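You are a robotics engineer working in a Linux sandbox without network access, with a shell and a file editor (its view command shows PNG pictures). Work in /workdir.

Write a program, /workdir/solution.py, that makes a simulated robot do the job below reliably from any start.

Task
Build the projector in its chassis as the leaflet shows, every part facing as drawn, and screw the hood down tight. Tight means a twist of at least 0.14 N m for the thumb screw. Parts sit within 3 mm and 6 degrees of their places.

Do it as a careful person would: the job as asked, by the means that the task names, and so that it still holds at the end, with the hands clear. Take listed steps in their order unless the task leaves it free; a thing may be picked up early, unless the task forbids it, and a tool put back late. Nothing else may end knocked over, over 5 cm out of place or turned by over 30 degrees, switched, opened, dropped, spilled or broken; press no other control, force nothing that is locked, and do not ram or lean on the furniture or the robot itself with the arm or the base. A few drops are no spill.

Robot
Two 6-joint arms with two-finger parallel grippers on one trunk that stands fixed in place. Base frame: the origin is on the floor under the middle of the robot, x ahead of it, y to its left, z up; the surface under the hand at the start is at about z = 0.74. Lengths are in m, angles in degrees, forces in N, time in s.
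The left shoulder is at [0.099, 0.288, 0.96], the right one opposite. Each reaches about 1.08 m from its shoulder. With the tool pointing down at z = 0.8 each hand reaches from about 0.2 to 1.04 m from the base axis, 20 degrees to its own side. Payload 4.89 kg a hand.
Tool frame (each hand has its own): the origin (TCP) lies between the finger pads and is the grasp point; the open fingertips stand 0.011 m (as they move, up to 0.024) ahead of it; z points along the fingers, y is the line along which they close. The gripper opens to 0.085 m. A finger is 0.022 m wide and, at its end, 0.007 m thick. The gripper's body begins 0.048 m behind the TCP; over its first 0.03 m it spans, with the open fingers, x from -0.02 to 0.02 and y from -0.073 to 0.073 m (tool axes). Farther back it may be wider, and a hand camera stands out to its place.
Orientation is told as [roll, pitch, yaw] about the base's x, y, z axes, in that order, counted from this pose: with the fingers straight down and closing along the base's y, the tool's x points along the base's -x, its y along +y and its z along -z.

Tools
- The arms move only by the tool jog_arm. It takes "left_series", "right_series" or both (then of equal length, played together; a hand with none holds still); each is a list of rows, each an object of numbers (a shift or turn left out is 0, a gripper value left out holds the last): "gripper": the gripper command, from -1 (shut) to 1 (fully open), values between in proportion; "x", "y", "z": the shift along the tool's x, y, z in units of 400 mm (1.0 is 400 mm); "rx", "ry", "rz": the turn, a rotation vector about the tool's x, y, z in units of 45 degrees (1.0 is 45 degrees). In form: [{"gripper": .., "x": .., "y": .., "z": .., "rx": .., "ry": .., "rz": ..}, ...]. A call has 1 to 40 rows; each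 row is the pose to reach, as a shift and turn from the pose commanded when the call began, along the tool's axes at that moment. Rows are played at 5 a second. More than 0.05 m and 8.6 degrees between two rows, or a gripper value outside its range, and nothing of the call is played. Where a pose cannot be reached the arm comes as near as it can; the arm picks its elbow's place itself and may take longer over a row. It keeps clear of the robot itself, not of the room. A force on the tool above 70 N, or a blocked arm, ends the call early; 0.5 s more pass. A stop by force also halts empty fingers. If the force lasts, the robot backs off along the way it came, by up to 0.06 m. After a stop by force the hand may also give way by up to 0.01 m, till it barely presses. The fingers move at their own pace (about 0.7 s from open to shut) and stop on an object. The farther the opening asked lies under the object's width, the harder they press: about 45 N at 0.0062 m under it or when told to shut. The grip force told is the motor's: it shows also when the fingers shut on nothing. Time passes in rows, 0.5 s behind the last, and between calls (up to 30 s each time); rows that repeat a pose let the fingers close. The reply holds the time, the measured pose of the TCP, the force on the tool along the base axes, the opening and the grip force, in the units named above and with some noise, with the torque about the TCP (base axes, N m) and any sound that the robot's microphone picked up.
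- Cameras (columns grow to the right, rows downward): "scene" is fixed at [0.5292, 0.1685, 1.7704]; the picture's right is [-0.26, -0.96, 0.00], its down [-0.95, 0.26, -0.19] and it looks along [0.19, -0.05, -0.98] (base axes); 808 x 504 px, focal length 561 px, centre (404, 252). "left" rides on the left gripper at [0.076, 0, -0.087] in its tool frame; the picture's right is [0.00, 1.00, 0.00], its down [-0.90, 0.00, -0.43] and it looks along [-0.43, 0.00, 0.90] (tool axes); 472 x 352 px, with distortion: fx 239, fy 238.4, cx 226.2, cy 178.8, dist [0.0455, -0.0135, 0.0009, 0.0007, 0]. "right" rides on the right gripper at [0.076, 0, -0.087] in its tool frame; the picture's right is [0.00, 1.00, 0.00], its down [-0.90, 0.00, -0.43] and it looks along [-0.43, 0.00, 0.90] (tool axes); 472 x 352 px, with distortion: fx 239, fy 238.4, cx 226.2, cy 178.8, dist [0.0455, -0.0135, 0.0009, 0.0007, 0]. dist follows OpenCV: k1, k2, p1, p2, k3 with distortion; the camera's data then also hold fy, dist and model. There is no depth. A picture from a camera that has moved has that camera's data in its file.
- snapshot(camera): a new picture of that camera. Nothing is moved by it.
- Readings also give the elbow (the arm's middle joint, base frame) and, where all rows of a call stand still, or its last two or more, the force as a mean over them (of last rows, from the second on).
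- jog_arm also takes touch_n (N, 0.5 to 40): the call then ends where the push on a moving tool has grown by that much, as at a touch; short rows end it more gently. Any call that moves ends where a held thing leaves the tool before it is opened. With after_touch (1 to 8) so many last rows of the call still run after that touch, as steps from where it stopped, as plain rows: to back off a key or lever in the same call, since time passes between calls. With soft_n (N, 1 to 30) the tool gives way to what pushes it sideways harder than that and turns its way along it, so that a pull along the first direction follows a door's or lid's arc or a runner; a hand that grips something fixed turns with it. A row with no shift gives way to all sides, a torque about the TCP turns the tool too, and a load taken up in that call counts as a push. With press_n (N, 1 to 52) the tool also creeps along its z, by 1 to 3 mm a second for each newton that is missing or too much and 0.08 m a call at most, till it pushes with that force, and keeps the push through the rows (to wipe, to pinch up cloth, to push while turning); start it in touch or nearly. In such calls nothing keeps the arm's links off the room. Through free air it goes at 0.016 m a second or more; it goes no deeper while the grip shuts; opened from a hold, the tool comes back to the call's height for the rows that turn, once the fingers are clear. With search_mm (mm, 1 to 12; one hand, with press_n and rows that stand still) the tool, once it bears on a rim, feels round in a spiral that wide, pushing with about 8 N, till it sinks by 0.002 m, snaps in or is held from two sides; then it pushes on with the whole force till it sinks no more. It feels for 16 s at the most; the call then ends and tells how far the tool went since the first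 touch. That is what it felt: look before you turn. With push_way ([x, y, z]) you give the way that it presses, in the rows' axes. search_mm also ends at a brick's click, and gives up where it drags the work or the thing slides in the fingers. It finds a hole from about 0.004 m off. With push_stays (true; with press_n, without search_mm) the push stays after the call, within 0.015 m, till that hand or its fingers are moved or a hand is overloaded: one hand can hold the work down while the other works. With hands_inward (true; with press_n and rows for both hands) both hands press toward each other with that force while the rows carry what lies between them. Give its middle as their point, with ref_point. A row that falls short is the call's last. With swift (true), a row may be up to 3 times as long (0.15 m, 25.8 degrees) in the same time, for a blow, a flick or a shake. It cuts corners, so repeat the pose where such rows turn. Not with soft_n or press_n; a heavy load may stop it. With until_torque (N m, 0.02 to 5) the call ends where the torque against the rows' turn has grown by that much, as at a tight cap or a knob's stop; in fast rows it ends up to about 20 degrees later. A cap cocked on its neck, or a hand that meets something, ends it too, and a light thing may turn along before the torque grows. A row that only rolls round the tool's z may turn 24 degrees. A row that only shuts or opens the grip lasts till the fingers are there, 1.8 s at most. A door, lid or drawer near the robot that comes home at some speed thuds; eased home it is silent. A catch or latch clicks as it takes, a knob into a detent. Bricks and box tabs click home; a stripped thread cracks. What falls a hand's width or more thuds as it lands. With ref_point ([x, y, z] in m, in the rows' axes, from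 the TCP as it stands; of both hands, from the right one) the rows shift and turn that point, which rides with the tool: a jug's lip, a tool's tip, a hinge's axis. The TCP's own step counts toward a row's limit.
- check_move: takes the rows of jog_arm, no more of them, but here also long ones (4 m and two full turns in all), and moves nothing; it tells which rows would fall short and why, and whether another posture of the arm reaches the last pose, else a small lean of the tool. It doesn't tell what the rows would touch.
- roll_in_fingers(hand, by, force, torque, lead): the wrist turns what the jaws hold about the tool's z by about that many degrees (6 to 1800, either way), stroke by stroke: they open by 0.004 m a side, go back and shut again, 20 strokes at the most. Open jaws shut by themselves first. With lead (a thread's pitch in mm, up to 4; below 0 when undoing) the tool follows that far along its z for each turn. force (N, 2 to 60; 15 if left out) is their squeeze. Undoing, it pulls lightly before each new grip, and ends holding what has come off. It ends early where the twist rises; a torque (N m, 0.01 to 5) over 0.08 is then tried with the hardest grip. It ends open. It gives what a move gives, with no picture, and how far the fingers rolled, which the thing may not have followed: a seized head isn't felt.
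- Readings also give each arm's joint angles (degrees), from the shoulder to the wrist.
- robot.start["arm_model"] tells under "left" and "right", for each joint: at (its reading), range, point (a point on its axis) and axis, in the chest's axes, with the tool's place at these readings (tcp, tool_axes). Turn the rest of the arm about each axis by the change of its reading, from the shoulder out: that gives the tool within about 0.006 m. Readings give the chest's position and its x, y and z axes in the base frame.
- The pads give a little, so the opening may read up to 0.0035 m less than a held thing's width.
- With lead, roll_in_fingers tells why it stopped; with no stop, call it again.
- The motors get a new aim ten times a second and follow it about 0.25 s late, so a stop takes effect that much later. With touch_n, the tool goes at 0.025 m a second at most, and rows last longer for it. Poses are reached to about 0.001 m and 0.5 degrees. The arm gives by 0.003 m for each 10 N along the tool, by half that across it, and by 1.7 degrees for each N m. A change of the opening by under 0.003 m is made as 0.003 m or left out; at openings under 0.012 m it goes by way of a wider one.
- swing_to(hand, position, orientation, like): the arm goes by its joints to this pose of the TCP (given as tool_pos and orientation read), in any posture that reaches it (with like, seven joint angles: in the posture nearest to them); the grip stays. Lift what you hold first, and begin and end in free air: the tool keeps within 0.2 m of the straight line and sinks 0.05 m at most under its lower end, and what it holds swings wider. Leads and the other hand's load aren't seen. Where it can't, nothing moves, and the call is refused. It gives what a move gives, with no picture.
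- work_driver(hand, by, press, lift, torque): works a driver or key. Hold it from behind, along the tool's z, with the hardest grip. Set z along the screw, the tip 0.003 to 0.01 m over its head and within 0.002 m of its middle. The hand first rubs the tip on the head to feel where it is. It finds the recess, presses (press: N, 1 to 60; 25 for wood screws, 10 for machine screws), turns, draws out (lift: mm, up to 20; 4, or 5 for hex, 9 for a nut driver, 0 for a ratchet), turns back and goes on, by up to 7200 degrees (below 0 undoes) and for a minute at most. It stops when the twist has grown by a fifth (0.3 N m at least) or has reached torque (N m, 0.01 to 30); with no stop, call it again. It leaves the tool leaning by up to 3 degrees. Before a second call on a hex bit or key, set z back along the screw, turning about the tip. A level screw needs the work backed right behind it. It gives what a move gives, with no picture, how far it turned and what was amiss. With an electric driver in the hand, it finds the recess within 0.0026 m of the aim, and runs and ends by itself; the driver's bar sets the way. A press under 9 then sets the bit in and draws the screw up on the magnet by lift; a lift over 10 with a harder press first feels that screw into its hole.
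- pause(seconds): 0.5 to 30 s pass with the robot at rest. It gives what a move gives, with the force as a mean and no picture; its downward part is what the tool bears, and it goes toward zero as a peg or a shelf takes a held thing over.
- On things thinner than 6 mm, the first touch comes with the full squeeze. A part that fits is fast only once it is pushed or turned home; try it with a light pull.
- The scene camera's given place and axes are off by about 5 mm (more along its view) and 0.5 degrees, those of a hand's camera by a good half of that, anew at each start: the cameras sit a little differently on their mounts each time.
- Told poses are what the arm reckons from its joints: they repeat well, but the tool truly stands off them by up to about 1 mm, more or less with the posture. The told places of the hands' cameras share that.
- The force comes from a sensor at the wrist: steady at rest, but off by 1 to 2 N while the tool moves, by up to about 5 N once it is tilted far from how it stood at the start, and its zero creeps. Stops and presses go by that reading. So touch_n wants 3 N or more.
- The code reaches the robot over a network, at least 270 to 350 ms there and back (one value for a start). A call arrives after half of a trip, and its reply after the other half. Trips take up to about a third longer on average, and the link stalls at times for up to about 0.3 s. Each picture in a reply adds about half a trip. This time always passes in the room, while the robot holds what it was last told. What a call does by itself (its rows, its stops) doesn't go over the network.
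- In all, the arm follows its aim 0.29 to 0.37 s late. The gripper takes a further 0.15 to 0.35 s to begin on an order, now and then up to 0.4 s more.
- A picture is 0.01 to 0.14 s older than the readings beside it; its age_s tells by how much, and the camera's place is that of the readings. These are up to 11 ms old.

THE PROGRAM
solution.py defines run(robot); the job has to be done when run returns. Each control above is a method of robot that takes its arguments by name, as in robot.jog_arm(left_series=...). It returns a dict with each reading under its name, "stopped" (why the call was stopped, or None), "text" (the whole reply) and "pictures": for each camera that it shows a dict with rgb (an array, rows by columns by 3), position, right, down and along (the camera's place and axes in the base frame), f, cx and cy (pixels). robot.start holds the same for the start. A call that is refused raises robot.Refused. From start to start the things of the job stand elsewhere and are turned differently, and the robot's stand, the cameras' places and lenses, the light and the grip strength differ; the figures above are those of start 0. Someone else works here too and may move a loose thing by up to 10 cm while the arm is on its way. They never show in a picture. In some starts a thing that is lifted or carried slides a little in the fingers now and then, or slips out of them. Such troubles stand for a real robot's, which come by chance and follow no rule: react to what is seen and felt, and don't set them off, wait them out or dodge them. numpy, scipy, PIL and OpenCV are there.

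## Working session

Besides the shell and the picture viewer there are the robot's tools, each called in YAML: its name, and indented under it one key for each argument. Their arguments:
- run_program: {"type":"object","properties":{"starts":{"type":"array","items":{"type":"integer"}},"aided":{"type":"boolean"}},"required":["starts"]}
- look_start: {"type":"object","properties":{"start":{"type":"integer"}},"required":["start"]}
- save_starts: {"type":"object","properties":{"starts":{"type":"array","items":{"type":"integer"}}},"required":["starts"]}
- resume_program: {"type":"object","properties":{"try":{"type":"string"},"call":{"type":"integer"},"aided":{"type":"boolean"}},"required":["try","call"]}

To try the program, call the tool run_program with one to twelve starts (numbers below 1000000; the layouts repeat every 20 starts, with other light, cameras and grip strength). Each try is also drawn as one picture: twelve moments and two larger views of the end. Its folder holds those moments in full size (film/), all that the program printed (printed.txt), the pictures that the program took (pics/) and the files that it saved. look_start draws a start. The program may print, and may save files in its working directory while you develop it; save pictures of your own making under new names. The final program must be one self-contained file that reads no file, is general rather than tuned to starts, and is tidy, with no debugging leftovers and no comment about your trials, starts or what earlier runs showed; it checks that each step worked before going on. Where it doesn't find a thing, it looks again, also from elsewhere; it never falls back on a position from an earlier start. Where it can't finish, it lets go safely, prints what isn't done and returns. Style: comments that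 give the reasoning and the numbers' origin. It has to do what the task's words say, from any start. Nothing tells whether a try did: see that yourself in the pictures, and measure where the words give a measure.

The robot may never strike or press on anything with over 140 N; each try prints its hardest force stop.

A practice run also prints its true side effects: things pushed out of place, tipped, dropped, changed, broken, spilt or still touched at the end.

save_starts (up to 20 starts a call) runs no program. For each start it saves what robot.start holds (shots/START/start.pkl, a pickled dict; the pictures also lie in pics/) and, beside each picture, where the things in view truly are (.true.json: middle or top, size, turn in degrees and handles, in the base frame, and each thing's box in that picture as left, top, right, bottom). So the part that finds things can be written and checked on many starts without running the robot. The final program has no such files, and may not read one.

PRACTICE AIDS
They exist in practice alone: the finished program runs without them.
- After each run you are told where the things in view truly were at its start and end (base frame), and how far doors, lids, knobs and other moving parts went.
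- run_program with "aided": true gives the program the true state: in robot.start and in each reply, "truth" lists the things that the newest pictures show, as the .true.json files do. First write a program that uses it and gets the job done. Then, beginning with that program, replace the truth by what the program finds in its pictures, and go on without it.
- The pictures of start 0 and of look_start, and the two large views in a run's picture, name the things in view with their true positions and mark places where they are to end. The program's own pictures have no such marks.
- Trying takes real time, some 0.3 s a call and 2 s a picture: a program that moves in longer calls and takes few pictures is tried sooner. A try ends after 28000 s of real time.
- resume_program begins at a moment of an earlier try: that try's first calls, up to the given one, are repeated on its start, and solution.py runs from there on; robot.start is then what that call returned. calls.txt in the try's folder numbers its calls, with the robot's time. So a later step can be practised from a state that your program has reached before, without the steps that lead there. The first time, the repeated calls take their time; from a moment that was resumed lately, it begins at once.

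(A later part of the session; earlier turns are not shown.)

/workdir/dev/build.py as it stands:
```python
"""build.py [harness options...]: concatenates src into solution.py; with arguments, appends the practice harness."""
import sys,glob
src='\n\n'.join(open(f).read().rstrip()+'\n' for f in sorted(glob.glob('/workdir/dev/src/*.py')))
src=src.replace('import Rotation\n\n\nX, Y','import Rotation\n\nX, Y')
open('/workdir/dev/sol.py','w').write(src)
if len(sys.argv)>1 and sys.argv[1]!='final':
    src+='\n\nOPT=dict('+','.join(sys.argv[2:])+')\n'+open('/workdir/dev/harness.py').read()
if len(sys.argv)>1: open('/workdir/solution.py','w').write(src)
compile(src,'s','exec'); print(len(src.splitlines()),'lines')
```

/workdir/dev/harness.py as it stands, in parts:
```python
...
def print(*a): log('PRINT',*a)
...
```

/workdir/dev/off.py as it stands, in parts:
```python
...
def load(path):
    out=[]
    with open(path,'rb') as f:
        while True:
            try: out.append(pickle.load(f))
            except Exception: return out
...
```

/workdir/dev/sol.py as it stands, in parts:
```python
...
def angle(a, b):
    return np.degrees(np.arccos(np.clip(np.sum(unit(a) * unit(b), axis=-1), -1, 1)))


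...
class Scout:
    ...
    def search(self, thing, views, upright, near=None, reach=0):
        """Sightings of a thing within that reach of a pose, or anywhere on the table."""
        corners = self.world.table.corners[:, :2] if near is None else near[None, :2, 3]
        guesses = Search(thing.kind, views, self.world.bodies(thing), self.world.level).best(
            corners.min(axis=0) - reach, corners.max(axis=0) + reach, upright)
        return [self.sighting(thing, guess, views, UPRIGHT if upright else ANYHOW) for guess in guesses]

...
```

run_program:
  starts: [1201,1342,1463,1584,1605,1726,1847,1968,2089,2110,2231,2352]

```text
start 1201: the program ran to its end; ended at 1406 s after 431 calls; force stops 0; side effects: none; picture: runs/027_start1201/film.png
truly, at the start (base frame, m): finned lamp block middle [0.941, 0.302, 0.761], turned -82.0 degrees; blue light funnel middle [0.659, -0.035, 0.761], turned 151.0 degrees; fresnel lens middle [0.84, 0.295, 0.767], turned -90.0 degrees; picture panel middle [0.84, 0.255, 0.767], turned -90.0 degrees; fresnel lens middle [0.84, 0.175, 0.767], turned -90.0 degrees; fold mirror middle [0.84, 0.215, 0.767], turned -90.0 degrees; lens unit middle [0.717, 0.124, 0.76], turned 142.0 degrees; cooling fan middle [0.763, 0.231, 0.76], turned -116.0 degrees; driver board middle [0.84, 0.135, 0.765], turned -90.0 degrees; projector hood middle [0.775, -0.332, 0.774], turned 17.0 degrees; thumb screw middle [0.578, -0.03, 0.751], turned -42.0 degrees; thumb screw middle [0.622, -0.242, 0.751], turned 137.0 degrees; projector chassis middle [0.78, -0.03, 0.772], turned -90.0 degrees; projector leaflet middle [1.026, -0.147, 0.873], turned -86.0 degrees
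truly, at the end (base frame, m): finned lamp block middle [0.808, 0.046, 0.771], turned -90.0 degrees; blue light funnel middle [0.808, 0.009, 0.771], turned -90.0 degrees; fresnel lens middle [0.808, -0.066, 0.772], turned 90.0 degrees; picture panel middle [0.808, -0.045, 0.772], turned 90.0 degrees; fresnel lens middle [0.808, -0.024, 0.772], turned -90.0 degrees; fold mirror middle [0.809, -0.098, 0.772], turned -45.0 degrees; lens unit middle [0.729, -0.098, 0.77], turned -90.0 degrees; cooling fan middle [0.746, 0.026, 0.77], turned -90.0 degrees; driver board middle [0.734, -0.032, 0.77], turned 0.0 degrees; projector hood middle [0.78, -0.03, 0.784], turned -90.0 degrees; thumb screw middle [0.728, 0.055, 0.802], turned 71.0 degrees; thumb screw middle [0.832, -0.115, 0.802], turned -170.0 degrees
Setback in trying to fit the second thumb screw: the second thumb screw has slipped out of the fingers.
The projector is built and its hood is screwed down tight.

start 1342: the program ran to its end; ended at 1344 s after 402 calls; force stops 0; side effects: none; picture: runs/027_start1342/film.png
truly, at the start (base frame, m): finned lamp block middle [1.031, 0.251, 0.761], turned 38.0 degrees; blue light funnel middle [0.669, 0.376, 0.761], turned -148.0 degrees; fresnel lens middle [0.84, 0.345, 0.767], turned -90.0 degrees; picture panel middle [0.84, 0.305, 0.767], turned -90.0 degrees; fresnel lens middle [0.84, 0.225, 0.767], turned -90.0 degrees; fold mirror middle [0.84, 0.265, 0.767], turned -90.0 degrees; lens unit middle [0.575, 0.051, 0.76], turned -29.0 degrees; cooling fan middle [0.88, 0.097, 0.76], turned -33.0 degrees; driver board middle [0.84, 0.185, 0.765], turned -90.0 degrees; projector hood middle [0.695, -0.289, 0.774], turned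 -69.0 degrees; thumb screw middle [0.759, 0.258, 0.751], turned -54.0 degrees; thumb screw middle [0.635, 0.029, 0.751], turned -179.0 degrees; projector chassis middle [0.78, 0.02, 0.772], turned -90.0 degrees; projector leaflet middle [1.028, -0.093, 0.873], turned -95.0 degrees
truly, at the end (base frame, m): lens unit middle [0.728, -0.048, 0.77], turned -90.0 degrees; projector hood middle [0.78, 0.02, 0.784], turned -90.0 degrees; thumb screw middle [0.832, -0.066, 0.802], turned 132.0 degrees; thumb screw middle [0.728, 0.105, 0.802], turned 127.0 degrees
The projector is built and its hood is screwed down tight.

start 1463: the program ran to its end; ended at 1559 s after 482 calls; force stops 0; side effects: none; picture: runs/027_start1463/film.png
truly, at the start (base frame, m): finned lamp block middle [0.579, 0.3, 0.761], turned -98.0 degrees; blue light funnel middle [0.673, 0.496, 0.761], turned 88.0 degrees; fresnel lens middle [0.74, 0.395, 0.767], turned -90.0 degrees; picture panel middle [0.74, 0.355, 0.767], turned -90.0 degrees; fresnel lens middle [0.74, 0.275, 0.767], turned -90.0 degrees; fold mirror middle [0.74, 0.315, 0.767], turned -90.0 degrees; lens unit middle [0.831, 0.381, 0.76], turned 26.0 degrees; cooling fan middle [0.618, 0.391, 0.76], turned 42.0 degrees; driver board middle [0.74, 0.235, 0.765], turned -90.0 degrees; projector hood middle [0.569, -0.166, 0.774], turned 171.0 degrees; thumb screw middle [0.552, 0.118, 0.751], turned 112.0 degrees; thumb screw middle [0.459, 0.008, 0.751], turned 58.0 degrees; projector chassis middle [0.68, 0.07, 0.772], turned -90.0 degrees; projector leaflet middle [0.95, 0.016, 0.873], turned -96.0 degrees
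truly, at the end (base frame, m): lens unit middle [0.628, 0.002, 0.77], turned -90.0 degrees; projector hood middle [0.68, 0.07, 0.784], turned -90.0 degrees; thumb screw middle [0.732, -0.015, 0.802], turned 125.0 degrees; thumb screw middle [0.628, 0.155, 0.802], turned 127.0 degrees
Setback in trying to fit the lens unit: the lens unit has slipped out of the fingers.
The projector is built and its hood is screwed down tight.

start 1584: the program ran to its end; ended at 7445 s after 2186 calls; force stops 0; side effects: pj screw on the floor; picture: runs/027_start1584/film.png
truly, at the start (base frame, m): finned lamp block middle [0.503, 0.207, 0.761], turned 71.0 degrees; blue light funnel middle [0.639, 0.321, 0.761], turned -75.0 degrees; fresnel lens middle [0.74, 0.395, 0.767], turned -90.0 degrees; picture panel middle [0.74, 0.355, 0.767], turned -90.0 degrees; fresnel lens middle [0.74, 0.275, 0.767], turned -90.0 degrees; fold mirror middle [0.74, 0.315, 0.767], turned -90.0 degrees; lens unit middle [0.562, 0.317, 0.76], turned 103.0 degrees; cooling fan middle [0.746, -0.076, 0.76], turned 61.0 degrees; driver board middle [0.74, 0.235, 0.765], turned -90.0 degrees; projector hood middle [0.662, -0.268, 0.774], turned -177.0 degrees; thumb screw middle [0.494, -0.124, 0.751], turned 6.0 degrees; thumb screw middle [0.496, 0.111, 0.751], turned 167.0 degrees; projector chassis middle [0.68, 0.07, 0.772], turned -90.0 degrees; projector leaflet middle [0.939, -0.017, 0.873], turned -108.0 degrees
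truly, at the end (base frame, m): lens unit middle [0.628, 0.001, 0.77], turned -90.0 degrees; projector hood middle [0.68, 0.069, 0.784], turned -90.0 degrees; thumb screw middle [0.732, -0.016, 0.807], turned -139.0 degrees
Setback in trying to fit the lens unit: the lens unit has slipped out of the fingers.
Setback in trying to fit the second thumb screw: the second thumb screw has slipped out of the fingers.
Setback in trying to look for the second thumb screw: the second thumb screw is nowhere to be seen.
Setback in trying to fit the second thumb screw: the second thumb screw is nowhere to be seen.
Setback in trying to fit the second thumb screw: the second thumb screw is nowhere to be seen.
Setback in trying to fit the second thumb screw: the second thumb screw is nowhere to be seen.
Setback in trying to fit the second thumb screw: the second thumb screw is nowhere to be seen.
Setback in trying to fit the second thumb screw: the second thumb screw is nowhere to be seen.
Setback in trying to fit the second thumb screw: the second thumb screw is nowhere to be seen.
Setback in trying to fit the second thumb screw: the second thumb screw is nowhere to be seen.
Setback in trying to fit the second thumb screw: the second thumb screw is nowhere to be seen.
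Setback in trying to fit the second thumb screw: the second thumb screw is nowhere to be seen.
Setback in trying to fit the second thumb screw: the second thumb screw is nowhere to be seen.
Setback in trying to fit the second thumb screw: the second thumb screw is nowhere to be seen.
Setback in trying to fit the second thumb screw: the second thumb screw is nowhere to be seen.
Setback in trying to fit the second thumb screw: the second thumb screw is nowhere to be seen.
Setback in trying to fit the second thumb screw: the second thumb screw is nowhere to be seen.
Setback in trying to fit the second thumb screw: the second thumb screw is nowhere to be seen.
Setback in trying to fit the second thumb screw: the second thumb screw is nowhere to be seen.
Setback in trying to fit the second thumb screw: the second thumb screw is nowhere to be seen.
Not done: fit the second thumb screw, tighten the first thumb screw, tighten the second thumb screw.

start 1605: the program ran to its end; ended at 1411 s after 429 calls; force stops 0; side effects: none; picture: runs/027_start1605/film.png
truly, at the start (base frame, m): finned lamp block middle [0.635, 0.174, 0.761], turned -126.0 degrees; blue light funnel middle [0.905, 0.319, 0.761], turned -36.0 degrees; fresnel lens middle [0.79, 0.345, 0.767], turned -90.0 degrees; picture panel middle [0.79, 0.305, 0.767], turned -90.0 degrees; fresnel lens middle [0.79, 0.225, 0.767], turned -90.0 degrees; fold mirror middle [0.79, 0.265, 0.767], turned -90.0 degrees; lens unit middle [0.522, -0.034, 0.76], turned -110.0 degrees; cooling fan middle [0.531, 0.079, 0.76], turned 1.0 degrees; driver board middle [0.79, 0.185, 0.765], turned -90.0 degrees; projector hood middle [0.69, -0.331, 0.774], turned -174.0 degrees; thumb screw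 middle [0.618, 0.062, 0.751], turned -89.0 degrees; thumb screw middle [0.659, 0.271, 0.751], turned 15.0 degrees; projector chassis middle [0.73, 0.02, 0.772], turned -90.0 degrees; projector leaflet middle [0.969, -0.021, 0.873], turned -94.0 degrees
truly, at the end (base frame, m): lens unit middle [0.677, -0.047, 0.77], turned -90.0 degrees; projector hood middle [0.73, 0.02, 0.784], turned -90.0 degrees; thumb screw middle [0.678, 0.105, 0.802], turned 146.0 degrees; thumb screw middle [0.782, -0.065, 0.802], turned 137.0 degrees
The projector is built and its hood is screwed down tight.

start 1726: the program ran to its end; ended at 1523 s after 482 calls; force stops 0; side effects: none; picture: runs/027_start1726/film.png
truly, at the start (base frame, m): finned lamp block middle [0.617, 0.183, 0.761], turned 128.0 degrees; blue light funnel middle [0.82, 0.35, 0.761], turned 91.0 degrees; fresnel lens middle [0.74, 0.295, 0.767], turned -90.0 degrees; picture panel middle [0.74, 0.255, 0.767], turned -90.0 degrees; fresnel lens middle [0.74, 0.175, 0.767], turned -90.0 degrees; fold mirror middle [0.74, 0.215, 0.767], turned -90.0 degrees; lens unit middle [0.48, 0.027, 0.76], turned 134.0 degrees; cooling fan middle [0.573, 0.112, 0.76], turned 178.0 degrees; driver board middle [0.74, 0.135, 0.765], turned -90.0 degrees; projector hood middle [0.674, -0.315, 0.774], turned 176.0 degrees; thumb screw middle [0.551, -0.033, 0.751], turned 75.0 degrees; thumb screw middle [0.487, -0.237, 0.751], turned 165.0 degrees; projector chassis middle [0.68, -0.03, 0.772], turned -90.0 degrees; projector leaflet middle [0.923, -0.11, 0.873], turned -92.0 degrees
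truly, at the end (base frame, m): finned lamp block middle [0.708, 0.046, 0.771], turned -90.0 degrees; blue light funnel middle [0.707, 0.009, 0.771], turned -90.0 degrees; fresnel lens middle [0.708, -0.066, 0.772], turned -90.0 degrees; picture panel middle [0.708, -0.045, 0.772], turned -90.0 degrees; fresnel lens middle [0.708, -0.024, 0.772], turned -90.0 degrees; fold mirror middle [0.708, -0.098, 0.772], turned -45.0 degrees; lens unit middle [0.628, -0.098, 0.77], turned -90.0 degrees; cooling fan middle [0.645, 0.026, 0.77], turned 90.0 degrees; driver board middle [0.634, -0.032, 0.77], turned 0.0 degrees; projector hood middle [0.68, -0.03, 0.784], turned -90.0 degrees; thumb screw middle [0.732, -0.115, 0.802], turned -163.0 degrees; thumb screw middle [0.628, 0.055, 0.802], turned -150.0 degrees
Setback in trying to fit the mirror: the mirror has slipped out of the fingers.
Setback in trying to fit the hood: the hood has slipped out of the fingers.
The projector is built and its hood is screwed down tight.

start 1847: the program ran to its end; ended at 1269 s after 398 calls; force stops 0; side effects: none; picture: runs/027_start1847/film.png
truly, at the start (base frame, m): finned lamp block middle [0.6, 0.187, 0.761], turned -173.0 degrees; blue light funnel middle [0.829, 0.383, 0.761], turned 103.0 degrees; fresnel lens middle [0.79, 0.295, 0.767], turned -90.0 degrees; picture panel middle [0.79, 0.255, 0.767], turned -90.0 degrees; fresnel lens middle [0.79, 0.175, 0.767], turned -90.0 degrees; fold mirror middle [0.79, 0.215, 0.767], turned -90.0 degrees; lens unit middle [0.55, 0.05, 0.76], turned -48.0 degrees; cooling fan middle [0.63, -0.057, 0.76], turned -31.0 degrees; driver board middle [0.79, 0.135, 0.765], turned -90.0 degrees;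 projector hood middle [0.788, -0.327, 0.774], turned -75.0 degrees; thumb screw middle [0.666, -0.199, 0.751], turned -92.0 degrees; thumb screw middle [0.532, -0.248, 0.751], turned -87.0 degrees; projector chassis middle [0.73, -0.03, 0.772], turned -90.0 degrees
truly, at the end (base frame, m): finned lamp block middle [0.758, 0.046, 0.771], turned -90.0 degrees; blue light funnel middle [0.758, 0.009, 0.771], turned -90.0 degrees; fresnel lens middle [0.758, -0.066, 0.772], turned -90.0 degrees; picture panel middle [0.758, -0.045, 0.772], turned 90.0 degrees; fresnel lens middle [0.758, -0.024, 0.772], turned -90.0 degrees; fold mirror middle [0.758, -0.098, 0.772], turned -45.0 degrees; lens unit middle [0.679, -0.099, 0.77], turned -90.0 degrees; cooling fan middle [0.695, 0.026, 0.77], turned -90.0 degrees; driver board middle [0.684, -0.032, 0.77], turned 0.0 degrees; projector hood middle [0.73, -0.03, 0.784], turned -90.0 degrees; thumb screw middle [0.782, -0.115, 0.802], turned -165.0 degrees; thumb screw middle [0.678, 0.055, 0.802], turned -151.0 degrees
The projector is built and its hood is screwed down tight.

start 1968: the program ran to its end; ended at 1582 s after 504 calls; force stops 0; side effects: none; picture: runs/027_start1968/film.png
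truly, at the start (base frame, m): finned lamp block middle [0.69, 0.049, 0.761], turned -45.0 degrees; blue light funnel middle [0.657, -0.066, 0.761], turned 175.0 degrees; fresnel lens middle [0.84, 0.195, 0.767], turned -90.0 degrees; picture panel middle [0.84, 0.155, 0.767], turned -90.0 degrees; fresnel lens middle [0.84, 0.075, 0.767], turned -90.0 degrees; fold mirror middle [0.84, 0.115, 0.767], turned -90.0 degrees; lens unit middle [0.745, 0.185, 0.76], turned -149.0 degrees; cooling fan middle [0.775, 0.052, 0.76], turned 98.0 degrees; driver board middle [0.84, 0.035, 0.765], turned -90.0 degrees; projector hood middle [0.789, -0.498, 0.774], turned 164.0 degrees; thumb screw middle [0.601, -0.352, 0.751], turned -101.0 degrees; thumb screw middle [0.906, -0.18, 0.751], turned 110.0 degrees; projector chassis middle [0.78, -0.13, 0.772], turned -90.0 degrees
truly, at the end (base frame, m): finned lamp block middle [0.808, -0.055, 0.771], turned -90.0 degrees; blue light funnel middle [0.808, -0.092, 0.771], turned -90.0 degrees; fresnel lens middle [0.808, -0.166, 0.772], turned -90.0 degrees; picture panel middle [0.808, -0.145, 0.772], turned -90.0 degrees; fresnel lens middle [0.808, -0.124, 0.772], turned -90.0 degrees; fold mirror middle [0.808, -0.199, 0.772], turned -45.0 degrees; lens unit middle [0.728, -0.198, 0.77], turned -90.0 degrees; driver board middle [0.734, -0.132, 0.77], turned 0.0 degrees; projector hood middle [0.78, -0.13, 0.784], turned -90.0 degrees; thumb screw middle [0.728, -0.045, 0.802], turned -163.0 degrees; thumb screw middle [0.832, -0.216, 0.802], turned 165.0 degrees
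Setback in trying to fit the first thumb screw: the first thumb screw has slipped out of the fingers.
Setback in trying to fit the first thumb screw: the first thumb screw has slipped out of the fingers.
Setback in trying to fit the first thumb screw: the fingers have not closed on the first thumb screw as they should.
The projector is built and its hood is screwed down tight.

start 2089: the program ran to its end; ended at 1407 s after 429 calls; force stops 0; side effects: none; picture: runs/027_start2089/film.png
truly, at the start (base frame, m): finned lamp block middle [0.529, 0.058, 0.761], turned 178.0 degrees; blue light funnel middle [0.694, 0.205, 0.761], turned -125.0 degrees; fresnel lens middle [0.79, 0.245, 0.767], turned -90.0 degrees; picture panel middle [0.79, 0.205, 0.767], turned -90.0 degrees; fresnel lens middle [0.79, 0.125, 0.767], turned -90.0 degrees; fold mirror middle [0.79, 0.165, 0.767], turned -90.0 degrees; lens unit middle [0.553, -0.08, 0.76], turned -155.0 degrees; cooling fan middle [0.661, 0.115, 0.76], turned 26.0 degrees; driver board middle [0.79, 0.085, 0.765], turned -90.0 degrees; projector hood middle [0.715, -0.349, 0.774], turned 72.0 degrees; thumb screw middle [0.531, -0.254, 0.751], turned -138.0 degrees; thumb screw middle [0.846, -0.055, 0.751], turned -143.0 degrees; projector chassis middle [0.73, -0.08, 0.772], turned -90.0 degrees
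truly, at the end (base frame, m): finned lamp block middle [0.758, -0.004, 0.771], turned -90.0 degrees; blue light funnel middle [0.758, -0.041, 0.771], turned -90.0 degrees; fresnel lens middle [0.758, -0.074, 0.772], turned -90.0 degrees; picture panel middle [0.758, -0.095, 0.772], turned -90.0 degrees; fresnel lens middle [0.758, -0.116, 0.772], turned 90.0 degrees; fold mirror middle [0.758, -0.149, 0.772], turned -45.0 degrees; lens unit middle [0.678, -0.148, 0.77], turned -90.0 degrees; cooling fan middle [0.696, -0.024, 0.77], turned 90.0 degrees; driver board middle [0.684, -0.082, 0.77], turned 0.0 degrees; projector hood middle [0.73, -0.08, 0.784], turned -90.0 degrees; thumb screw middle [0.678, 0.005, 0.802], turned -162.0 degrees; thumb screw middle [0.782, -0.166, 0.802], turned -148.0 degrees
The projector is built and its hood is screwed down tight.

start 2110: the program ran to its end; ended at 1466 s after 466 calls; force stops 0; side effects: none; picture: runs/027_start2110/film.png
truly, at the start (base frame, m): finned lamp block middle [0.957, 0.176, 0.761], turned -92.0 degrees; blue light funnel middle [0.696, 0.078, 0.761], turned -121.0 degrees; fresnel lens middle [0.79, 0.245, 0.767], turned -90.0 degrees; picture panel middle [0.79, 0.205, 0.767], turned -90.0 degrees; fresnel lens middle [0.79, 0.125, 0.767], turned -90.0 degrees; fold mirror middle [0.79, 0.165, 0.767], turned -90.0 degrees; lens unit middle [0.552, 0.036, 0.76], turned -84.0 degrees; cooling fan middle [0.52, -0.116, 0.76], turned -41.0 degrees; driver board middle [0.79, 0.085, 0.765], turned -90.0 degrees; projector hood middle [0.703, -0.438, 0.774], turned 171.0 degrees; thumb screw middle [0.704, -0.241, 0.751], turned -76.0 degrees; thumb screw middle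 [0.774, -0.277, 0.751], turned -177.0 degrees; projector chassis middle [0.73, -0.08, 0.772], turned -90.0 degrees
truly, at the end (base frame, m): finned lamp block middle [0.758, -0.005, 0.771], turned -90.0 degrees; blue light funnel middle [0.758, -0.042, 0.771], turned -90.0 degrees; fresnel lens middle [0.758, -0.116, 0.772], turned 90.0 degrees; picture panel middle [0.758, -0.096, 0.772], turned 90.0 degrees; fresnel lens middle [0.758, -0.075, 0.772], turned 90.0 degrees; fold mirror middle [0.758, -0.148, 0.772], turned -45.0 degrees; lens unit middle [0.678, -0.149, 0.77], turned -90.0 degrees; cooling fan middle [0.696, -0.025, 0.77], turned -90.0 degrees; driver board middle [0.684, -0.083, 0.77], turned 0.0 degrees; projector hood middle [0.73, -0.081, 0.784], turned -90.0 degrees; thumb screw middle [0.678, 0.005, 0.802], turned -140.0 degrees; thumb screw middle [0.782, -0.166, 0.802], turned -157.0 degrees
Setback in trying to fit the hood: the hood has slipped out of the fingers.
The projector is built and its hood is screwed down tight.

start 2231: the program ran to its end; ended at 1455 s after 448 calls; force stops 0; side effects: none; picture: runs/027_start2231/film.png
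truly, at the start (base frame, m): finned lamp block middle [0.751, 0.059, 0.761], turned -98.0 degrees; blue light funnel middle [0.725, 0.131, 0.761], turned 38.0 degrees; fresnel lens middle [0.89, 0.195, 0.767], turned -90.0 degrees; picture panel middle [0.89, 0.155, 0.767], turned -90.0 degrees; fresnel lens middle [0.89, 0.075, 0.767], turned -90.0 degrees; fold mirror middle [0.89, 0.115, 0.767], turned -90.0 degrees; lens unit middle [0.72, 0.258, 0.76], turned -126.0 degrees; cooling fan middle [0.721, -0.308, 0.76], turned 109.0 degrees; driver board middle [0.89, 0.035, 0.765], turned -90.0 degrees; projector hood middle [0.693, -0.466, 0.774], turned 72.0 degrees; thumb screw middle [0.663, -0.074, 0.751], turned 172.0 degrees; thumb screw middle [0.933, -0.207, 0.751], turned -111.0 degrees; projector chassis middle [0.83, -0.13, 0.772], turned -90.0 degrees
truly, at the end (base frame, m): finned lamp block middle [0.858, -0.054, 0.771], turned -90.0 degrees; blue light funnel middle [0.858, -0.091, 0.771], turned -90.0 degrees; fresnel lens middle [0.858, -0.166, 0.772], turned -90.0 degrees; picture panel middle [0.858, -0.145, 0.772], turned -90.0 degrees; fresnel lens middle [0.858, -0.124, 0.772], turned -90.0 degrees; fold mirror middle [0.858, -0.198, 0.772], turned -45.0 degrees; lens unit middle [0.778, -0.198, 0.77], turned -90.0 degrees; cooling fan middle [0.796, -0.074, 0.77], turned -90.0 degrees; driver board middle [0.784, -0.132, 0.77], turned 0.0 degrees; projector hood middle [0.83, -0.13, 0.784], turned -90.0 degrees; thumb screw middle [0.882, -0.215, 0.802], turned -164.0 degrees; thumb screw middle [0.778, -0.045, 0.802], turned -156.0 degrees
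The projector is built and its hood is screwed down tight.

start 2352: the program ran to its end; ended at 1428 s after 457 calls; force stops 0; side effects: none; picture: runs/027_start2352/film.png
truly, at the start (base frame, m): finned lamp block middle [0.704, 0.131, 0.761], turned 100.0 degrees; blue light funnel middle [0.747, 0.223, 0.761], turned -11.0 degrees; fresnel lens middle [0.89, 0.295, 0.767], turned -90.0 degrees; picture panel middle [0.89, 0.255, 0.767], turned -90.0 degrees; fresnel lens middle [0.89, 0.175, 0.767], turned -90.0 degrees; fold mirror middle [0.89, 0.215, 0.767], turned -90.0 degrees; lens unit middle [0.788, -0.173, 0.76], turned 113.0 degrees; cooling fan middle [0.674, 0.239, 0.76], turned 37.0 degrees; driver board middle [0.89, 0.135, 0.765], turned -90.0 degrees; projector hood middle [0.849, -0.359, 0.774], turned -85.0 degrees; thumb screw middle [0.727, -0.234, 0.751], turned -172.0 degrees; thumb screw middle [0.931, -0.102, 0.751], turned 51.0 degrees; projector chassis middle [0.83, -0.03, 0.772], turned -90.0 degrees
truly, at the end (base frame, m): finned lamp block middle [0.858, 0.046, 0.771], turned -90.0 degrees; blue light funnel middle [0.858, 0.009, 0.771], turned -90.0 degrees; fresnel lens middle [0.857, -0.024, 0.772], turned -90.0 degrees; picture panel middle [0.858, -0.045, 0.772], turned -90.0 degrees; fresnel lens middle [0.858, -0.066, 0.772], turned -90.0 degrees; fold mirror middle [0.858, -0.098, 0.772], turned -45.0 degrees; lens unit middle [0.778, -0.098, 0.77], turned -90.0 degrees; cooling fan middle [0.796, 0.026, 0.77], turned 90.0 degrees; driver board middle [0.784, -0.032, 0.77], turned 0.0 degrees; projector hood middle [0.83, -0.031, 0.784], turned -90.0 degrees; thumb screw middle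 [0.882, -0.115, 0.802], turned -151.0 degrees; thumb screw middle [0.778, 0.055, 0.802], turned -139.0 degrees
Setback in trying to fit the first thumb screw: the first thumb screw has slipped out of the fingers.
The projector is built and its hood is screwed down tight.
```

```bash
cd /workdir; cp solution.py dev/out/solution_027.py; for s in 1584 1201 1968 2352; do echo == $s; grep -n -i "left the\|thud" runs/027_start$s/calls.txt | cut -c1-260; done; n=$(grep -n -i "left the" runs/027_start1584/calls.txt | tail -1 | cut -d: -f1); sed -n "$((n-8)),$((n+4))p" runs/027_start1584/calls.txt | cut -c1-220; grep roll_in runs/027_start1201/calls.txt | cut -c1-220
```

```text
== 1584
== 1201
== 1968
== 2352
391 1047.7 s roll_in_fingers
394 1106.2 s roll_in_fingers
397 1159.9 s roll_in_fingers
398 1173.1 s roll_in_fingers
415 1258.2 s roll_in_fingers
418 1317.3 s roll_in_fingers
421 1371.3 s roll_in_fingers
422 1384.5 s roll_in_fingerssed: invalid option -- '8'
Usage: sed [OPTION]... {script-only-if-no-other-script} [input-file]...

  -n, --quiet, --silent
                 suppress automatic printing of pattern space
      --debug
                 annotate program execution
  -e script, --expression=script
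                 add the script to the commands to be executed
  -f script-file, --file=script-file
                 add the contents of script-file to the commands to be executed
  --follow-symlinks
                 follow symlinks when processing in place
  -i[SUFFIX], --in-place[=SUFFIX]
                 edit files in place (makes backup if SUFFIX supplied)
  -l N, --line-length=N
                 specify the desired line-wrap length for the 'l' command
  --posix
                 disable all GNU extensions.
  -E, -r, --regexp-extended
                 use extended regular expressions in the script
                 (for portability use POSIX -E).
  -s, --separate
                 consider files as separate rather than as a single,
                 continuous long stream.
      --sandbox
                 operate in sandbox mode (disable e/r/w commands).
  -u, --unbuffered
                 load minimal amounts of data from the input files and flush
                 the output buffers more often
  -z, --null-data
                 separate lines by NUL characters
      --help     display this help and exit
      --version  output version information and exit

If no -e, --expression, -f, or --file option is given, then the first
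non-option argument is taken as the sed script to interpret.  All
remaining arguments are names of input files; if no input files are
specified, then the standard input is read.

GNU sed home page: <https://www.gnu.org/software/sed/>.
General help using GNU software: <https://www.gnu.org/gethelp/>.
```

```bash
cd /workdir/dev; sed -n 1,100p src/50_arm.py; grep -n "^def \|^class \|^    def " src/40_space.py
```

```text
# ---------------------------------------------------------------------------
# One arm, and what is known of the table
# ---------------------------------------------------------------------------

SQUEEZE = 7     # the robot's description gives the full grip from 6.2 under a part's width on


class Arm:
    def __init__(self, robot, readings, name, side):
        self.robot, self.readings, self.name, self.side = robot, readings, name, side
        self.mount = pose()     # how the camera sits off its told pose
        self.zero = np.zeros(3)  # what makes its told places agree with the other arm's
        self.gain = np.ones(3)  # what undoes the camera's colour cast and exposure
        self.load = None        # the thing in the fingers,
        self.hold = None        # its pose in the tool frame,
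        self.width = None       # and the opening with which it was gripped

    def reading(self, name):
        return np.array(self.readings[f'{self.name}_{name}'], float)

    @property
    def pose(self):
        turn = Rotation.from_euler('xyz', self.reading('orientation'), degrees=True)
        return pose(1000 * self.reading('tool_pos') + self.zero, turn.as_rotvec(degrees=True)) @ DOWN

    @property
    def gap(self):
        return 1000 * float(self.reading('finger_gap'))

    def call(self, control, **arguments):
        """Works a control, keeps the readings, and notices if the load is gone."""
        try:
            reply = control(**arguments)
        except self.robot.Refused as refusal:
            raise Setback(f'the {self.name} arm refuses: {refusal}') from refusal
        self.readings.update(reply)
        if self.load:
            self.load.pose = self.pose @ self.hold
            # The pads' give is in the width already, so an opening well under it means empty fingers.
            if 'left the tool' in (reply['stopped'] or '') or self.gap < self.width - 3:
                thing, self.load = self.load, None
                thing.state, thing.tumbled = ASTRAY, True
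                raise Setback(f'the {thing.name} has slipped out of the fingers')
        return reply

    def jog(self, tools, **options):
        """Plays tool poses as rows; two more at the end let the arm, which lags, come to rest."""
        steps = [np.concatenate(difference(pose(), inverse(self.pose) @ tool)) for tool in tools]
        rows = [dict(zip(('x', 'y', 'z', 'rx', 'ry', 'rz'), (step / np.repeat([400, 45], 3)).tolist()))
                for step in steps]
        return self.call(self.robot.jog_arm, **{f'{self.name}_series': rows + 2 * rows[-1:]}, **options)

    def paced(self, path, stride):
        """Poses along a path from here, at most a stride and 8 degrees apart (a row may turn by 8.6)."""
        path = [self.pose, *path]
        marks = np.cumsum([0] + [max(np.array(apart(*pair)) / (stride, 8)) + 1e-6 for pair in zip(path, path[1:])])
        tools = []
        for place in np.interp(np.linspace(0, marks[-1], int(marks[-1]) + 2)[1:-1], marks, range(len(path))):
            shift, turn = difference(path[int(place)], path[int(place) + 1])
            tools.append(moved(path[int(place)], place % 1 * shift, place % 1 * turn))
        return tools + path[-1:]

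    def follow(self, path, stride=None):
        """Moves along a path through free air, more slowly with a load."""
        tools = self.paced(path, stride or (25 if self.load else 42))
        # A call is kept short of the half turn at which a rotation vector flips.
        for first in range(0, len(tools), 20):
            rows = tools[first:first + 20]
            reply = self.jog(rows)
            if max(apart(self.pose, rows[-1])) > 8:
                raise Setback(f'the {self.name} arm is held up: {reply["stopped"] or "out of reach"}')

    def settle(self, goal):
        """Takes out what a move has left over; under 0.3 mm or degrees the joints' friction wins."""
        for _ in range(2):
            if max(apart(self.pose, goal)) > 0.3:
                self.jog(self.paced([goal], 5))

    def feel(self, goal, stride, force=5):
        """Goes straight toward a goal till it meets that force, and tells how far short it stopped."""
        # The force reads up to 2 N off in motion, and a call has 40 rows at most.
        self.jog(self.paced([goal], max(stride, apart(self.pose, goal)[0] / 36)), touch_n=force)
        return apart(self.pose, goal)[0]

    def wriggle_down(self, force, radius):
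        """Presses straight down while feeling round for the way in."""
        self.jog([self.pose] * 3, press_n=force, search_mm=radius, push_way=(-self.pose[2, :3]).tolist())

    def open_to(self, gap):
        if abs(self.gap - gap) > 1.5:
            command = float(np.clip(2 * gap / WIDE_OPEN - 1, -1, 1))
            self.call(self.robot.jog_arm, **{f'{self.name}_series': [{'gripper': command}]})

    def let_go(self, gape):
        """Opens by so much a side and draws the fingers off."""
        self.load = None
        self.open_to(self.gap + 2 * gape)
        self.follow([moved(self.pose, 35 * way_out(self.pose))], 8)

    def view(self):
5:class Setback(Exception):
9:class Cornered(Setback):
22:class Relief:
26:    def __init__(self, bodies, level, back):
35:    def add(self, solid, frame):
49:    def around(self, points, margin):
59:    def lack(self, points, beside, below, least=0):
63:    def hand_lack(self, tools, hand, room):
68:    def arm_lack(self, side, tools):
71:    def travel_lack(self, arm, tools):
84:def aimed(at, along, spin):
89:def spin_of(tool):
94:def route(relief, arm, goal):
121:def viewpoint(world, arm, thing, frame, earlier, distance, rival):
160:def listed_places(kind, cells):
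177:def random_places(kind, cells):
185:def headed(heading):
190:def grips(kind, places=listed_places):
229:def some_of(choice, which):
233:def wary(choice, thing):
243:def way_out(tools):
249:def grip_costs(relief, kind, choice, frame, room=TIGHT):
278:def in_reach(relief, kind, frame):
282:def reaching_grips(relief, thing):
303:def plan(world, thing, at_work, aside=False):
310:    def costs_at(places, choice):
313:    def detours():
```

```bash
cd /workdir; sed -n 385,420p runs/027_start1584/calls.txt | paste - - - - | cut -c1-200; python - <<'E'
import json,glob
for f in sorted(glob.glob('/workdir/runs/027_start1584/pics/*.json'),key=lambda f:int(f.split('/')[-1].split('_')[0])):
    n=int(f.split('/')[-1].split('_')[0])
    if 360<n<440:
        j=json.load(open(f)); 
        import numpy as np
        p=np.array(j['position']); a=np.array(j['along']); q=p+a*(0.75-p[2])/a[2]
        print(f.split('/')[-1],np.round(p,3),'looks at',np.round(q[:2],3),j.get('time',''))
E
sed -n 12,120p dev/src/40_space.py
```

```text
385 1004.5 s snapshot	386 1013.7 s jog_arm	387 1014.0 s snapshot	388 1023.0 s jog_arm
389 1023.4 s snapshot	390 1028.2 s jog_arm	391 1028.5 s snapshot	392 1037.1 s jog_arm
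393 1040.6 s jog_arm	394 1041.0 s snapshot	395 1047.3 s jog_arm	396 1047.7 s snapshot
397 1056.8 s jog_arm	398 1057.1 s snapshot	399 1064.5 s jog_arm	400 1067.1 s jog_arm
401 1067.5 s snapshot	402 1070.2 s jog_arm	403 1070.5 s snapshot	404 1072.9 s jog_arm
405 1073.3 s snapshot	406 1076.3 s jog_arm	407 1076.6 s snapshot	408 1079.2 s jog_arm
409 1079.5 s snapshot	410 1083.5 s jog_arm	411 1086.1 s jog_arm	412 1086.5 s snapshot
413 1089.2 s jog_arm	414 1089.6 s snapshot	415 1092.1 s jog_arm	416 1092.4 s snapshot
417 1095.1 s jog_arm	418 1095.5 s snapshot	419 1098.3 s jog_arm	420 1098.7 s snapshot
362_right.json [ 0.643 -0.074  0.958] looks at [0.701 0.145] 
364_right.json [0.553 0.144 0.958] looks at [0.75 0.03] 
368_left.json [0.435 0.224 0.92 ] looks at [0.528 0.064] 
370_left.json [0.64  0.106 0.918] looks at [0.456 0.107] 
374_left.json [0.491 0.11  0.955] looks at [0.475 0.113] 
380_left.json [ 0.618 -0.082  0.837] looks at [1.485 0.414] 
390_left.json [ 0.631 -0.044  0.947] looks at [0.838 0.013] 
392_left.json [ 0.783 -0.106  0.946] looks at [0.679 0.077] 
395_right.json [ 0.419 -0.242  0.917] looks at [ 0.509 -0.085] 
397_right.json [ 0.618 -0.16   0.918] looks at [ 0.443 -0.113] 
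400_right.json [ 0.464 -0.126  0.954] looks at [ 0.536 -0.12 ] 
409_right.json [ 0.525 -0.224  0.983] looks at [0.525 0.03 ] 
411_right.json [ 0.355 -0.002  0.982] looks at [ 0.599 -0.07 ] 
413_right.json [0.613 0.103 0.983] looks at [ 0.486 -0.116] 
415_right.json [0.64  0.09  0.921] looks at [ 0.509 -0.042] 
417_right.json [ 0.409 -0.006  0.92 ] looks at [ 0.595 -0.007] 
419_right.json [ 0.577 -0.136  0.92 ] looks at [0.528 0.045] 
422_right.json [ 0.677 -0.042  0.92 ] looks at [0.499 0.004] 
424_right.json [ 0.615 -0.127  0.92 ] looks at [0.524 0.033] 
426_right.json [ 0.676 -0.169  0.916] looks at [0.675 0.011] 
428_right.json [ 0.545 -0.067  0.917] looks at [ 0.721 -0.022] 
430_right.json [ 0.624 -0.08   0.944] looks at [0.705 0.001] 
432_right.json [ 0.743 -0.072  0.947] looks at [ 0.643 -0.015] 
434_right.json [ 0.615 -0.15   0.914] looks at [0.704 0.006] 
436_right.json [ 0.415 -0.085  0.921] looks at [ 0.595 -0.037] 
439_right.json [0.581 0.08  0.92 ] looks at [ 0.533 -0.101] 

# Room kept beside and below the fingers (and their load), and beside and below the rest of the hand.
SNUG = (1, 0.3), (5, 3)
TIGHT = (2, 0.7), (8, 5)
ROOMY = (4, 3), (12, 10)
# Loose things may have been moved unseen, so a travelling hand reckons with the hood's height everywhere.
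TRAVEL = (12, 18, 55), (20, 20, 55)
GAPE = 3    # how far each finger stands off a part, at the least, before and after the grip


class Relief:
    """How high things stand over each square millimetre of the table, as far as the hands go."""
    CORNER, SIZE = np.array([200, -800]), np.array([1200, 1600])

    def __init__(self, bodies, level, back):
        self.level = level
        self.heights = np.full(self.SIZE, level, 'f4')
        self.heights[int(back) - self.CORNER[0]:] = 2000
        self.widened = {}
        for shape, frame in bodies:
            for solid in shape.solids:
                self.add(solid, frame)

    def add(self, solid, frame):
        corners = carry(frame, solid.corners)[:, :2] - self.CORNER
        low, high = np.clip([corners.min(axis=0), corners.max(axis=0) + 1], 0, self.SIZE).astype(int)
        x, y = np.ogrid[low[0]:high[0], low[1]:high[1]]
        top, bottom = np.inf, -np.inf
        for a, b, c, d in solid.faces_and_edges[0] @ inverse(frame):
            outside = a * (x + self.CORNER[0] + 0.5) + b * (y + self.CORNER[1] + 0.5) + d
            if c > -1e-4:
                top = np.minimum(top, -outside / max(c, 1e-6))
            else:
                bottom = np.maximum(bottom, -outside / c)
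        patch = self.heights[low[0]:high[0], low[1]:high[1]]
        np.maximum(patch, np.where(top >= bottom, top, 0), out=patch, casting='unsafe')

    def around(self, points, margin):
        """The greatest height within that margin of each point; wide margins use coarser cells."""
        cell = 1 if margin < 8 else 4
        if margin not in self.widened:
            coarse = cv2.dilate(self.heights, np.ones((cell, cell)), anchor=(0, 0))[::cell, ::cell]
            disc = cv2.getStructuringElement(cv2.MORPH_ELLIPSE, (2 * (margin // cell) + 1,) * 2)
            self.widened[margin] = cv2.dilate(coarse, disc)
        x, y = (np.clip(points[..., i] - self.CORNER[i], 0, self.SIZE[i] - 1).astype(int) // cell for i in (0, 1))
        return self.widened[margin][x, y]

    def lack(self, points, beside, below, least=0):
        """By how much each row of points has to rise to have that room over things at least so high."""
        return np.max(np.maximum(self.around(points, beside), self.level + least) + below - points[..., 2], axis=-1)

    def hand_lack(self, tools, hand, room):
        return np.concatenate([np.maximum(self.lack(carry_each(some, hand.fingers.skin), *room[0]),
                                          self.lack(carry_each(some, hand.body.skin), *room[1]))
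                               for some in np.array_split(tools, len(tools) // 500 + 1)])

    def arm_lack(self, side, tools):
        return self.lack(posture(side, tools).links, LINK_RADIUS + 10, LINK_RADIUS + 10)

    def travel_lack(self, arm, tools):
        """By how much each tool pose has to rise for that arm to pass there as it is now."""
        # An empty hand gets the room to open and shut.
        hand = gripper(round(arm.gap)) if arm.load else gripper(10, (WIDE_OPEN - 10) / 2)
        lack = np.maximum(self.hand_lack(tools, hand, TRAVEL), self.arm_lack(arm.side, tools))
        if arm.load:
            lack = np.maximum(lack, self.lack(carry_each(tools @ arm.hold, arm.load.shape.skin), *TRAVEL[0]))
        return lack


DOWN = pose(turn=180 * Y)   # the tool with roll, pitch and yaw at zero


def aimed(at, along, spin):
    """The tool spun about the vertical and then leant so that it points along a direction."""
    return pose(at, turn_onto(-Z, along)) @ pose(turn=spin * Z) @ DOWN


def spin_of(tool):
    upright = pose(turn=turn_onto(tool[:3, 2], -Z)) @ tool
    return np.degrees(np.arctan2(-upright[0, 1], upright[1, 1]))


def route(relief, arm, goal):
    """The lowest way to a goal, straight or bowed toward the robot, that stays over everything."""
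    start = arm.pose
    distance = np.linalg.norm(goal[:3, 3] - start[:3, 3])
    short = (spin_of(goal) - spin_of(start) + 180) % 360 - 180
    ways = []
    # The last joint can't pass its stop, so the hand may have to spin the long way round.
    for bow, spin in itertools.product((0, 60, 130, 220), (short, short - np.copysign(360, short))):
        count = int(max((distance + 2 * bow) / 10, (abs(spin) + angle(start[:3, 2], goal[:3, 2])) / 4)) + 2
        blends = [(t, (1 - t) * start + t * goal) for t in np.linspace(0, 1, count)]
        tools = np.array([aimed(blend[:3, 3] - bow * np.sin(np.pi * t) * X, blend[:3, 2], spin_of(start) + t * spin)
                          for t, blend in blends])
        if np.abs(np.diff(posture(arm.side, tools).roll)).max() > 90:
            continue
        lack = np.maximum(relief.travel_lack(arm, tools), 0)
        # Rise once and sink once, and a pose early and late, as the arm cuts corners.
        z = np.pad(tools[:, 2, 3] + lack, 1, mode='edge')
        tools[:, 2, 3] = np.minimum(np.maximum.accumulate(z)[2:], np.maximum.accumulate(z[::-1])[:1:-1])
        if posture(arm.side, tools).possible[3:].all():
            ways.append((0.3 * bow + lack.max(), tools))
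            if lack.max() < 20:
                break
    if not ways:
        raise Setback(f'the {arm.name} hand finds no way to its goal')
    return [*min(ways, key=lambda way: way[0])[1], goal]
```

```bash
cd /workdir/dev; export OMP_NUM_THREADS=1; cat > sl3.py <<'E'
"""How far dropped screws went."""
from off import *
import re
for d in sorted(glob.glob('/workdir/runs/0[12]*_start*')):
    try: L=open(d+'/log.txt').read()
    except OSError: continue
    ns=[int(m) for m in re.findall(r'\[ *(\d+) .*PRINT.*screw has slipped',L)]
    if not ns: continue
    rec=load(d+'/rec.pkl')
    for n in ns:
        name,kw,r=rec[n]; side='left' if 'left_series' in kw else 'right'
        p=1000*np.array(r[side+'_tool_pos']); o=r[side+'_orientation']; p0=1000*np.array([x[2] for x in rec[:n] if side+'_tool_pos' in x[2]][-1][side+'_tool_pos'])
        forced=bool(re.search(r'\[ *%d .*FORCED'%(n-1),L))
        before={tuple(np.round(x['centre'],2)) for q in rec[:n] for x in q[2].get('truth') or [] if 'screw' in x['name']}
        after=[x for q in rec[n+1:n+40] for x in q[2].get('truth') or [] if 'screw' in x['name'] and tuple(np.round(x['centre'],2)) not in before]
        a=after[min(3,len(after)-1)] if after else None
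        lean=angle(Rotation.from_euler('xyz',o,degrees=True).apply(Z),Z)
        print(d[-12:],n,'F' if forced else 'nat','at',p.round(),'from',np.linalg.norm(p-p0).round(),'lean %.0f'%lean,'->',a and ((1000*np.array(a['centre'])-p)[:2].round(),round(a['centre'][2]*1000),a['tilt']))
E
python sl3.py 2>&1 | sed 's/array//; s/  */ /g' | cut -c1-130
```

```text
/014_start11 402 nat at [626. 8. 805.] from 35.0 lean 30 -> (([151., -53.]), 838, 0)
/015_start15 516 F at [574. -76. 845.] from 225.0 lean 47 -> (([-84., -25.]), 751, 90)
/016_start24 417 F at [ 466. -193. 804.] from 34.0 lean 31 -> (([161., 348.]), 833, 1)
/016_start32 66 F at [ 821. -164. 849.] from 135.0 lean 24 -> (([ -5., -86.]), 751, 90)
/016_start52 69 F at [ 644. -220. 844.] from 311.0 lean 13 -> (([20., 22.]), 748, 60)
/017_start42 318 nat at [779. 112. 850.] from 171.0 lean 39 -> (([73., 86.]), 757, 96)
/018_start61 409 F at [ 745. -177. 848.] from 142.0 lean 38 -> (([172., -61.]), 751, 90)
/018_start79 463 F at [ 855. -235. 840.] from 72.0 lean 1 -> (([ 14., -126.]), 751, 90)
/019_start26 404 F at [ 698. -116. 860.] from 173.0 lean 57 -> (([37., 50.]), 815, 180)
/019_start26 434 F at [515. 1. 843.] from 230.0 lean 0 -> (([25., -7.]), 754, 180)
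/019_start26 576 nat at [515. 1. 799.] from 29.0 lean 0 -> None
/019_start26 817 nat at [516. -1. 842.] from 38.0 lean 0 -> None
/019_start26 1117 nat at [515. 0. 843.] from 39.0 lean 0 -> (([ 0., 31.]), 751, 90)
/019_start28 568 F at [ 606. -333. 805.] from 36.0 lean 30 -> (([-5., 9.]), 754, 180)
/019_start28 614 nat at [578. -0. 841.] from 37.0 lean 0 -> (([-33., -17.]), 748, 60)
/019_start32 67 F at [ 778. -152. 848.] from 164.0 lean 7 -> (([ -1., -58.]), 748, 60)
/019_start34 65 F at [779. 32. 843.] from 207.0 lean 15 -> (([-48., 157.]), 748, 60)
/019_start64 415 F at [514. 107. 806.] from 35.0 lean 30 -> (([ 219., -122.]), 821, 0)
/020_start26 373 F at [ 507. -242. 806.] from 35.0 lean 30 -> (([18., -8.]), 754, 180)
/020_start26 397 nat at [ 520. -122. 846.] from 141.0 lean 35 -> None
/020_start28 408 F at [597. -12. 844.] from 360.0 lean 0 -> (([ 25., -38.]), 754, 180)
/020_start28 435 F at [612. -57. 795.] from 27.0 lean 30 -> (([10., 7.]), 789, 179)
/020_start28 463 F at [604. -47. 845.] from 45.0 lean 34 -> (([-27., 40.]), 823, 93)
/020_start28 506 nat at [577. 12. 801.] from 32.0 lean 30 -> (([ 256., -226.]), 819, 1)
/020_start32 67 F at [ 714. -192. 847.] from 239.0 lean 18 -> (([ 12., -24.]), 751, 90)
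/020_start32 363 F at [652. -28. 842.] from 46.0 lean 0 -> (([ 18., -26.]), 751, 90)
/020_start32 411 F at [ 722. -151. 845.] from 82.0 lean 37 -> (([ 9., -28.]), 751, 90)
/020_start45 313 F at [690. 129. 852.] from 152.0 lean 42 -> (([-30., 97.]), 748, 60)
/020_start45 339 F at [672. 210. 808.] from 34.0 lean 31 -> (([-5., 7.]), 751, 90)
/020_start45 363 F at [676. 205. 808.] from 35.0 lean 30 -> (([-8., 12.]), 751, 90)
/020_start45 386 nat at [689. 168. 847.] from 51.0 lean 28 -> (([36., 66.]), 754, 180)
/020_start60 364 F at [831. -82. 844.] from 48.0 lean 36 -> (([5., 6.]), 751, 90)
/021_start91 65 nat at [650. -3. 843.] from 351.0 lean 0 -> (([54., 11.]), 754, 180)
/024_start90 317 nat at [559. -0. 841.] from 275.0 lean 0 -> (([57., 14.]), 751, 90)
/024_start96 317 nat at [ 554. -158. 844.] from 58.0 lean 0 -> (([43., -6.]), 751, 90)
025_start100 1956 nat at [773. 134. 830.] from 8.0 lean 60 -> (([18., 32.]), 809, 60)
026_start113 344 nat at [607. -73. 866.] from 128.0 lean 41 -> (([-18., 68.]), 752, 41)
```

```bash
cd /workdir/dev; W=170 ./lg 026:111 203 300 'refit|ALARM' | cut -c1-170 | grep -E "mirror|hold|reply|Setback" | head -40
```

```text
206 seen mirror 2 r (890.2 115 767|0 0 -89.8) s2878 v0.76 e0.87 w0.83 ERR(.2 0 0 yaw 0)
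206 plan mirror right width 5 final lean 30->30 tip [ . -2. 3.5]
218 hold (.9 -.1 1.4|-.3 -3.6 -.4) ERR(-1 -.8 1.3 yaw -0 tilt 4/2)
222 reply jog_arm ["stopped in row 9 (right hand): touch"]
223 reply jog_arm ["stopped in row 5 (right hand): touch"]
224 reply jog_arm ["stopped in row 7 (right hand): touch"]
225 hold (0 .3 0|.1 0 .1) ERR(-.1 -1.3 1 yaw 0 tilt 0/5)
226 reply jog_arm ['the right tool went since first touch: [-.0013, -.0006, -.008]', 'stopped in row 5 (right hand): it sank and bears again, or is held from two sides; c
227 Setback fit mirror: mirror does not go down.
231 hold (-.1 -.2 0|0 0 -.1) ERR(-1.1 -1.5 .9 yaw 0 tilt 0/5)
235 reply jog_arm ["stopped in row 9 (right hand): touch"]
236 reply jog_arm ["stopped in row 6 (right hand): touch"]
237 reply jog_arm ["stopped in row 7 (right hand): touch"]
238 hold (-.1 -.1 0|0 0 -.1) ERR(-.6 -1 1.3 yaw -0 tilt 0/6)
239 Setback put down mirror: mirror does not go down.
241 hold (0 0 0|0 0 0) ERR(-.9 -1.3 1.2 yaw 0 tilt 0/6)
245 reply jog_arm ["stopped in row 5 (right hand): touch"]
245 let go mirror in seat (-425 109.4 -8.4|.1 0 -44.8) F [-.5 1. .5] gape 8 ERR(-.8 -.9 .9 yaw 0 tilt 0/6)
268 seen mirror 2 r (637.6 180.6 763|-127.4 -127.2 0) s2837 v0.40 e0.97 w0.96 RIVAL FLIP ERR(-.4 -.4 1 yaw 180 tilt 180/0)
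270 seen mirror 3 r (637.7 180.6 762.9|0 0 -90.1) s4765 v0.41 e0.94 w0.89 FLIP ERR(-.3 -.4 .9 yaw -0)
274 seen mirror 2 r (637.9 180.7 763.3|0 0 -89.9) s3525 v0.41 e0.96 w0.93 ERR(-.1 -.3 1.3 yaw 0)
274 plan mirror right width 5 final lean 15->15 tip [ . -3.1 11.6]
285 hold (.1 -.3 0|-.1 0 -.1) ERR(.3 -.7 1.3 yaw 0)
289 reply jog_arm ["stopped in row 18 (right hand): touch"]
289 let go mirror in seat (-.1 .2 .1|0 -.1 .3) F [-.2 .1 .2] gape 5 ERR(.2 -.8 1.2 yaw 0)
296 seen mirror 2 r (857.9 -198.1 772.9|0 0 -44.8) s3144 v0.57 e0.94 w0.91 ERR(-.1 -1.1 .9 yaw 0)
296 seated True mirror (-.5 .2 .1|0 0 .2)
```

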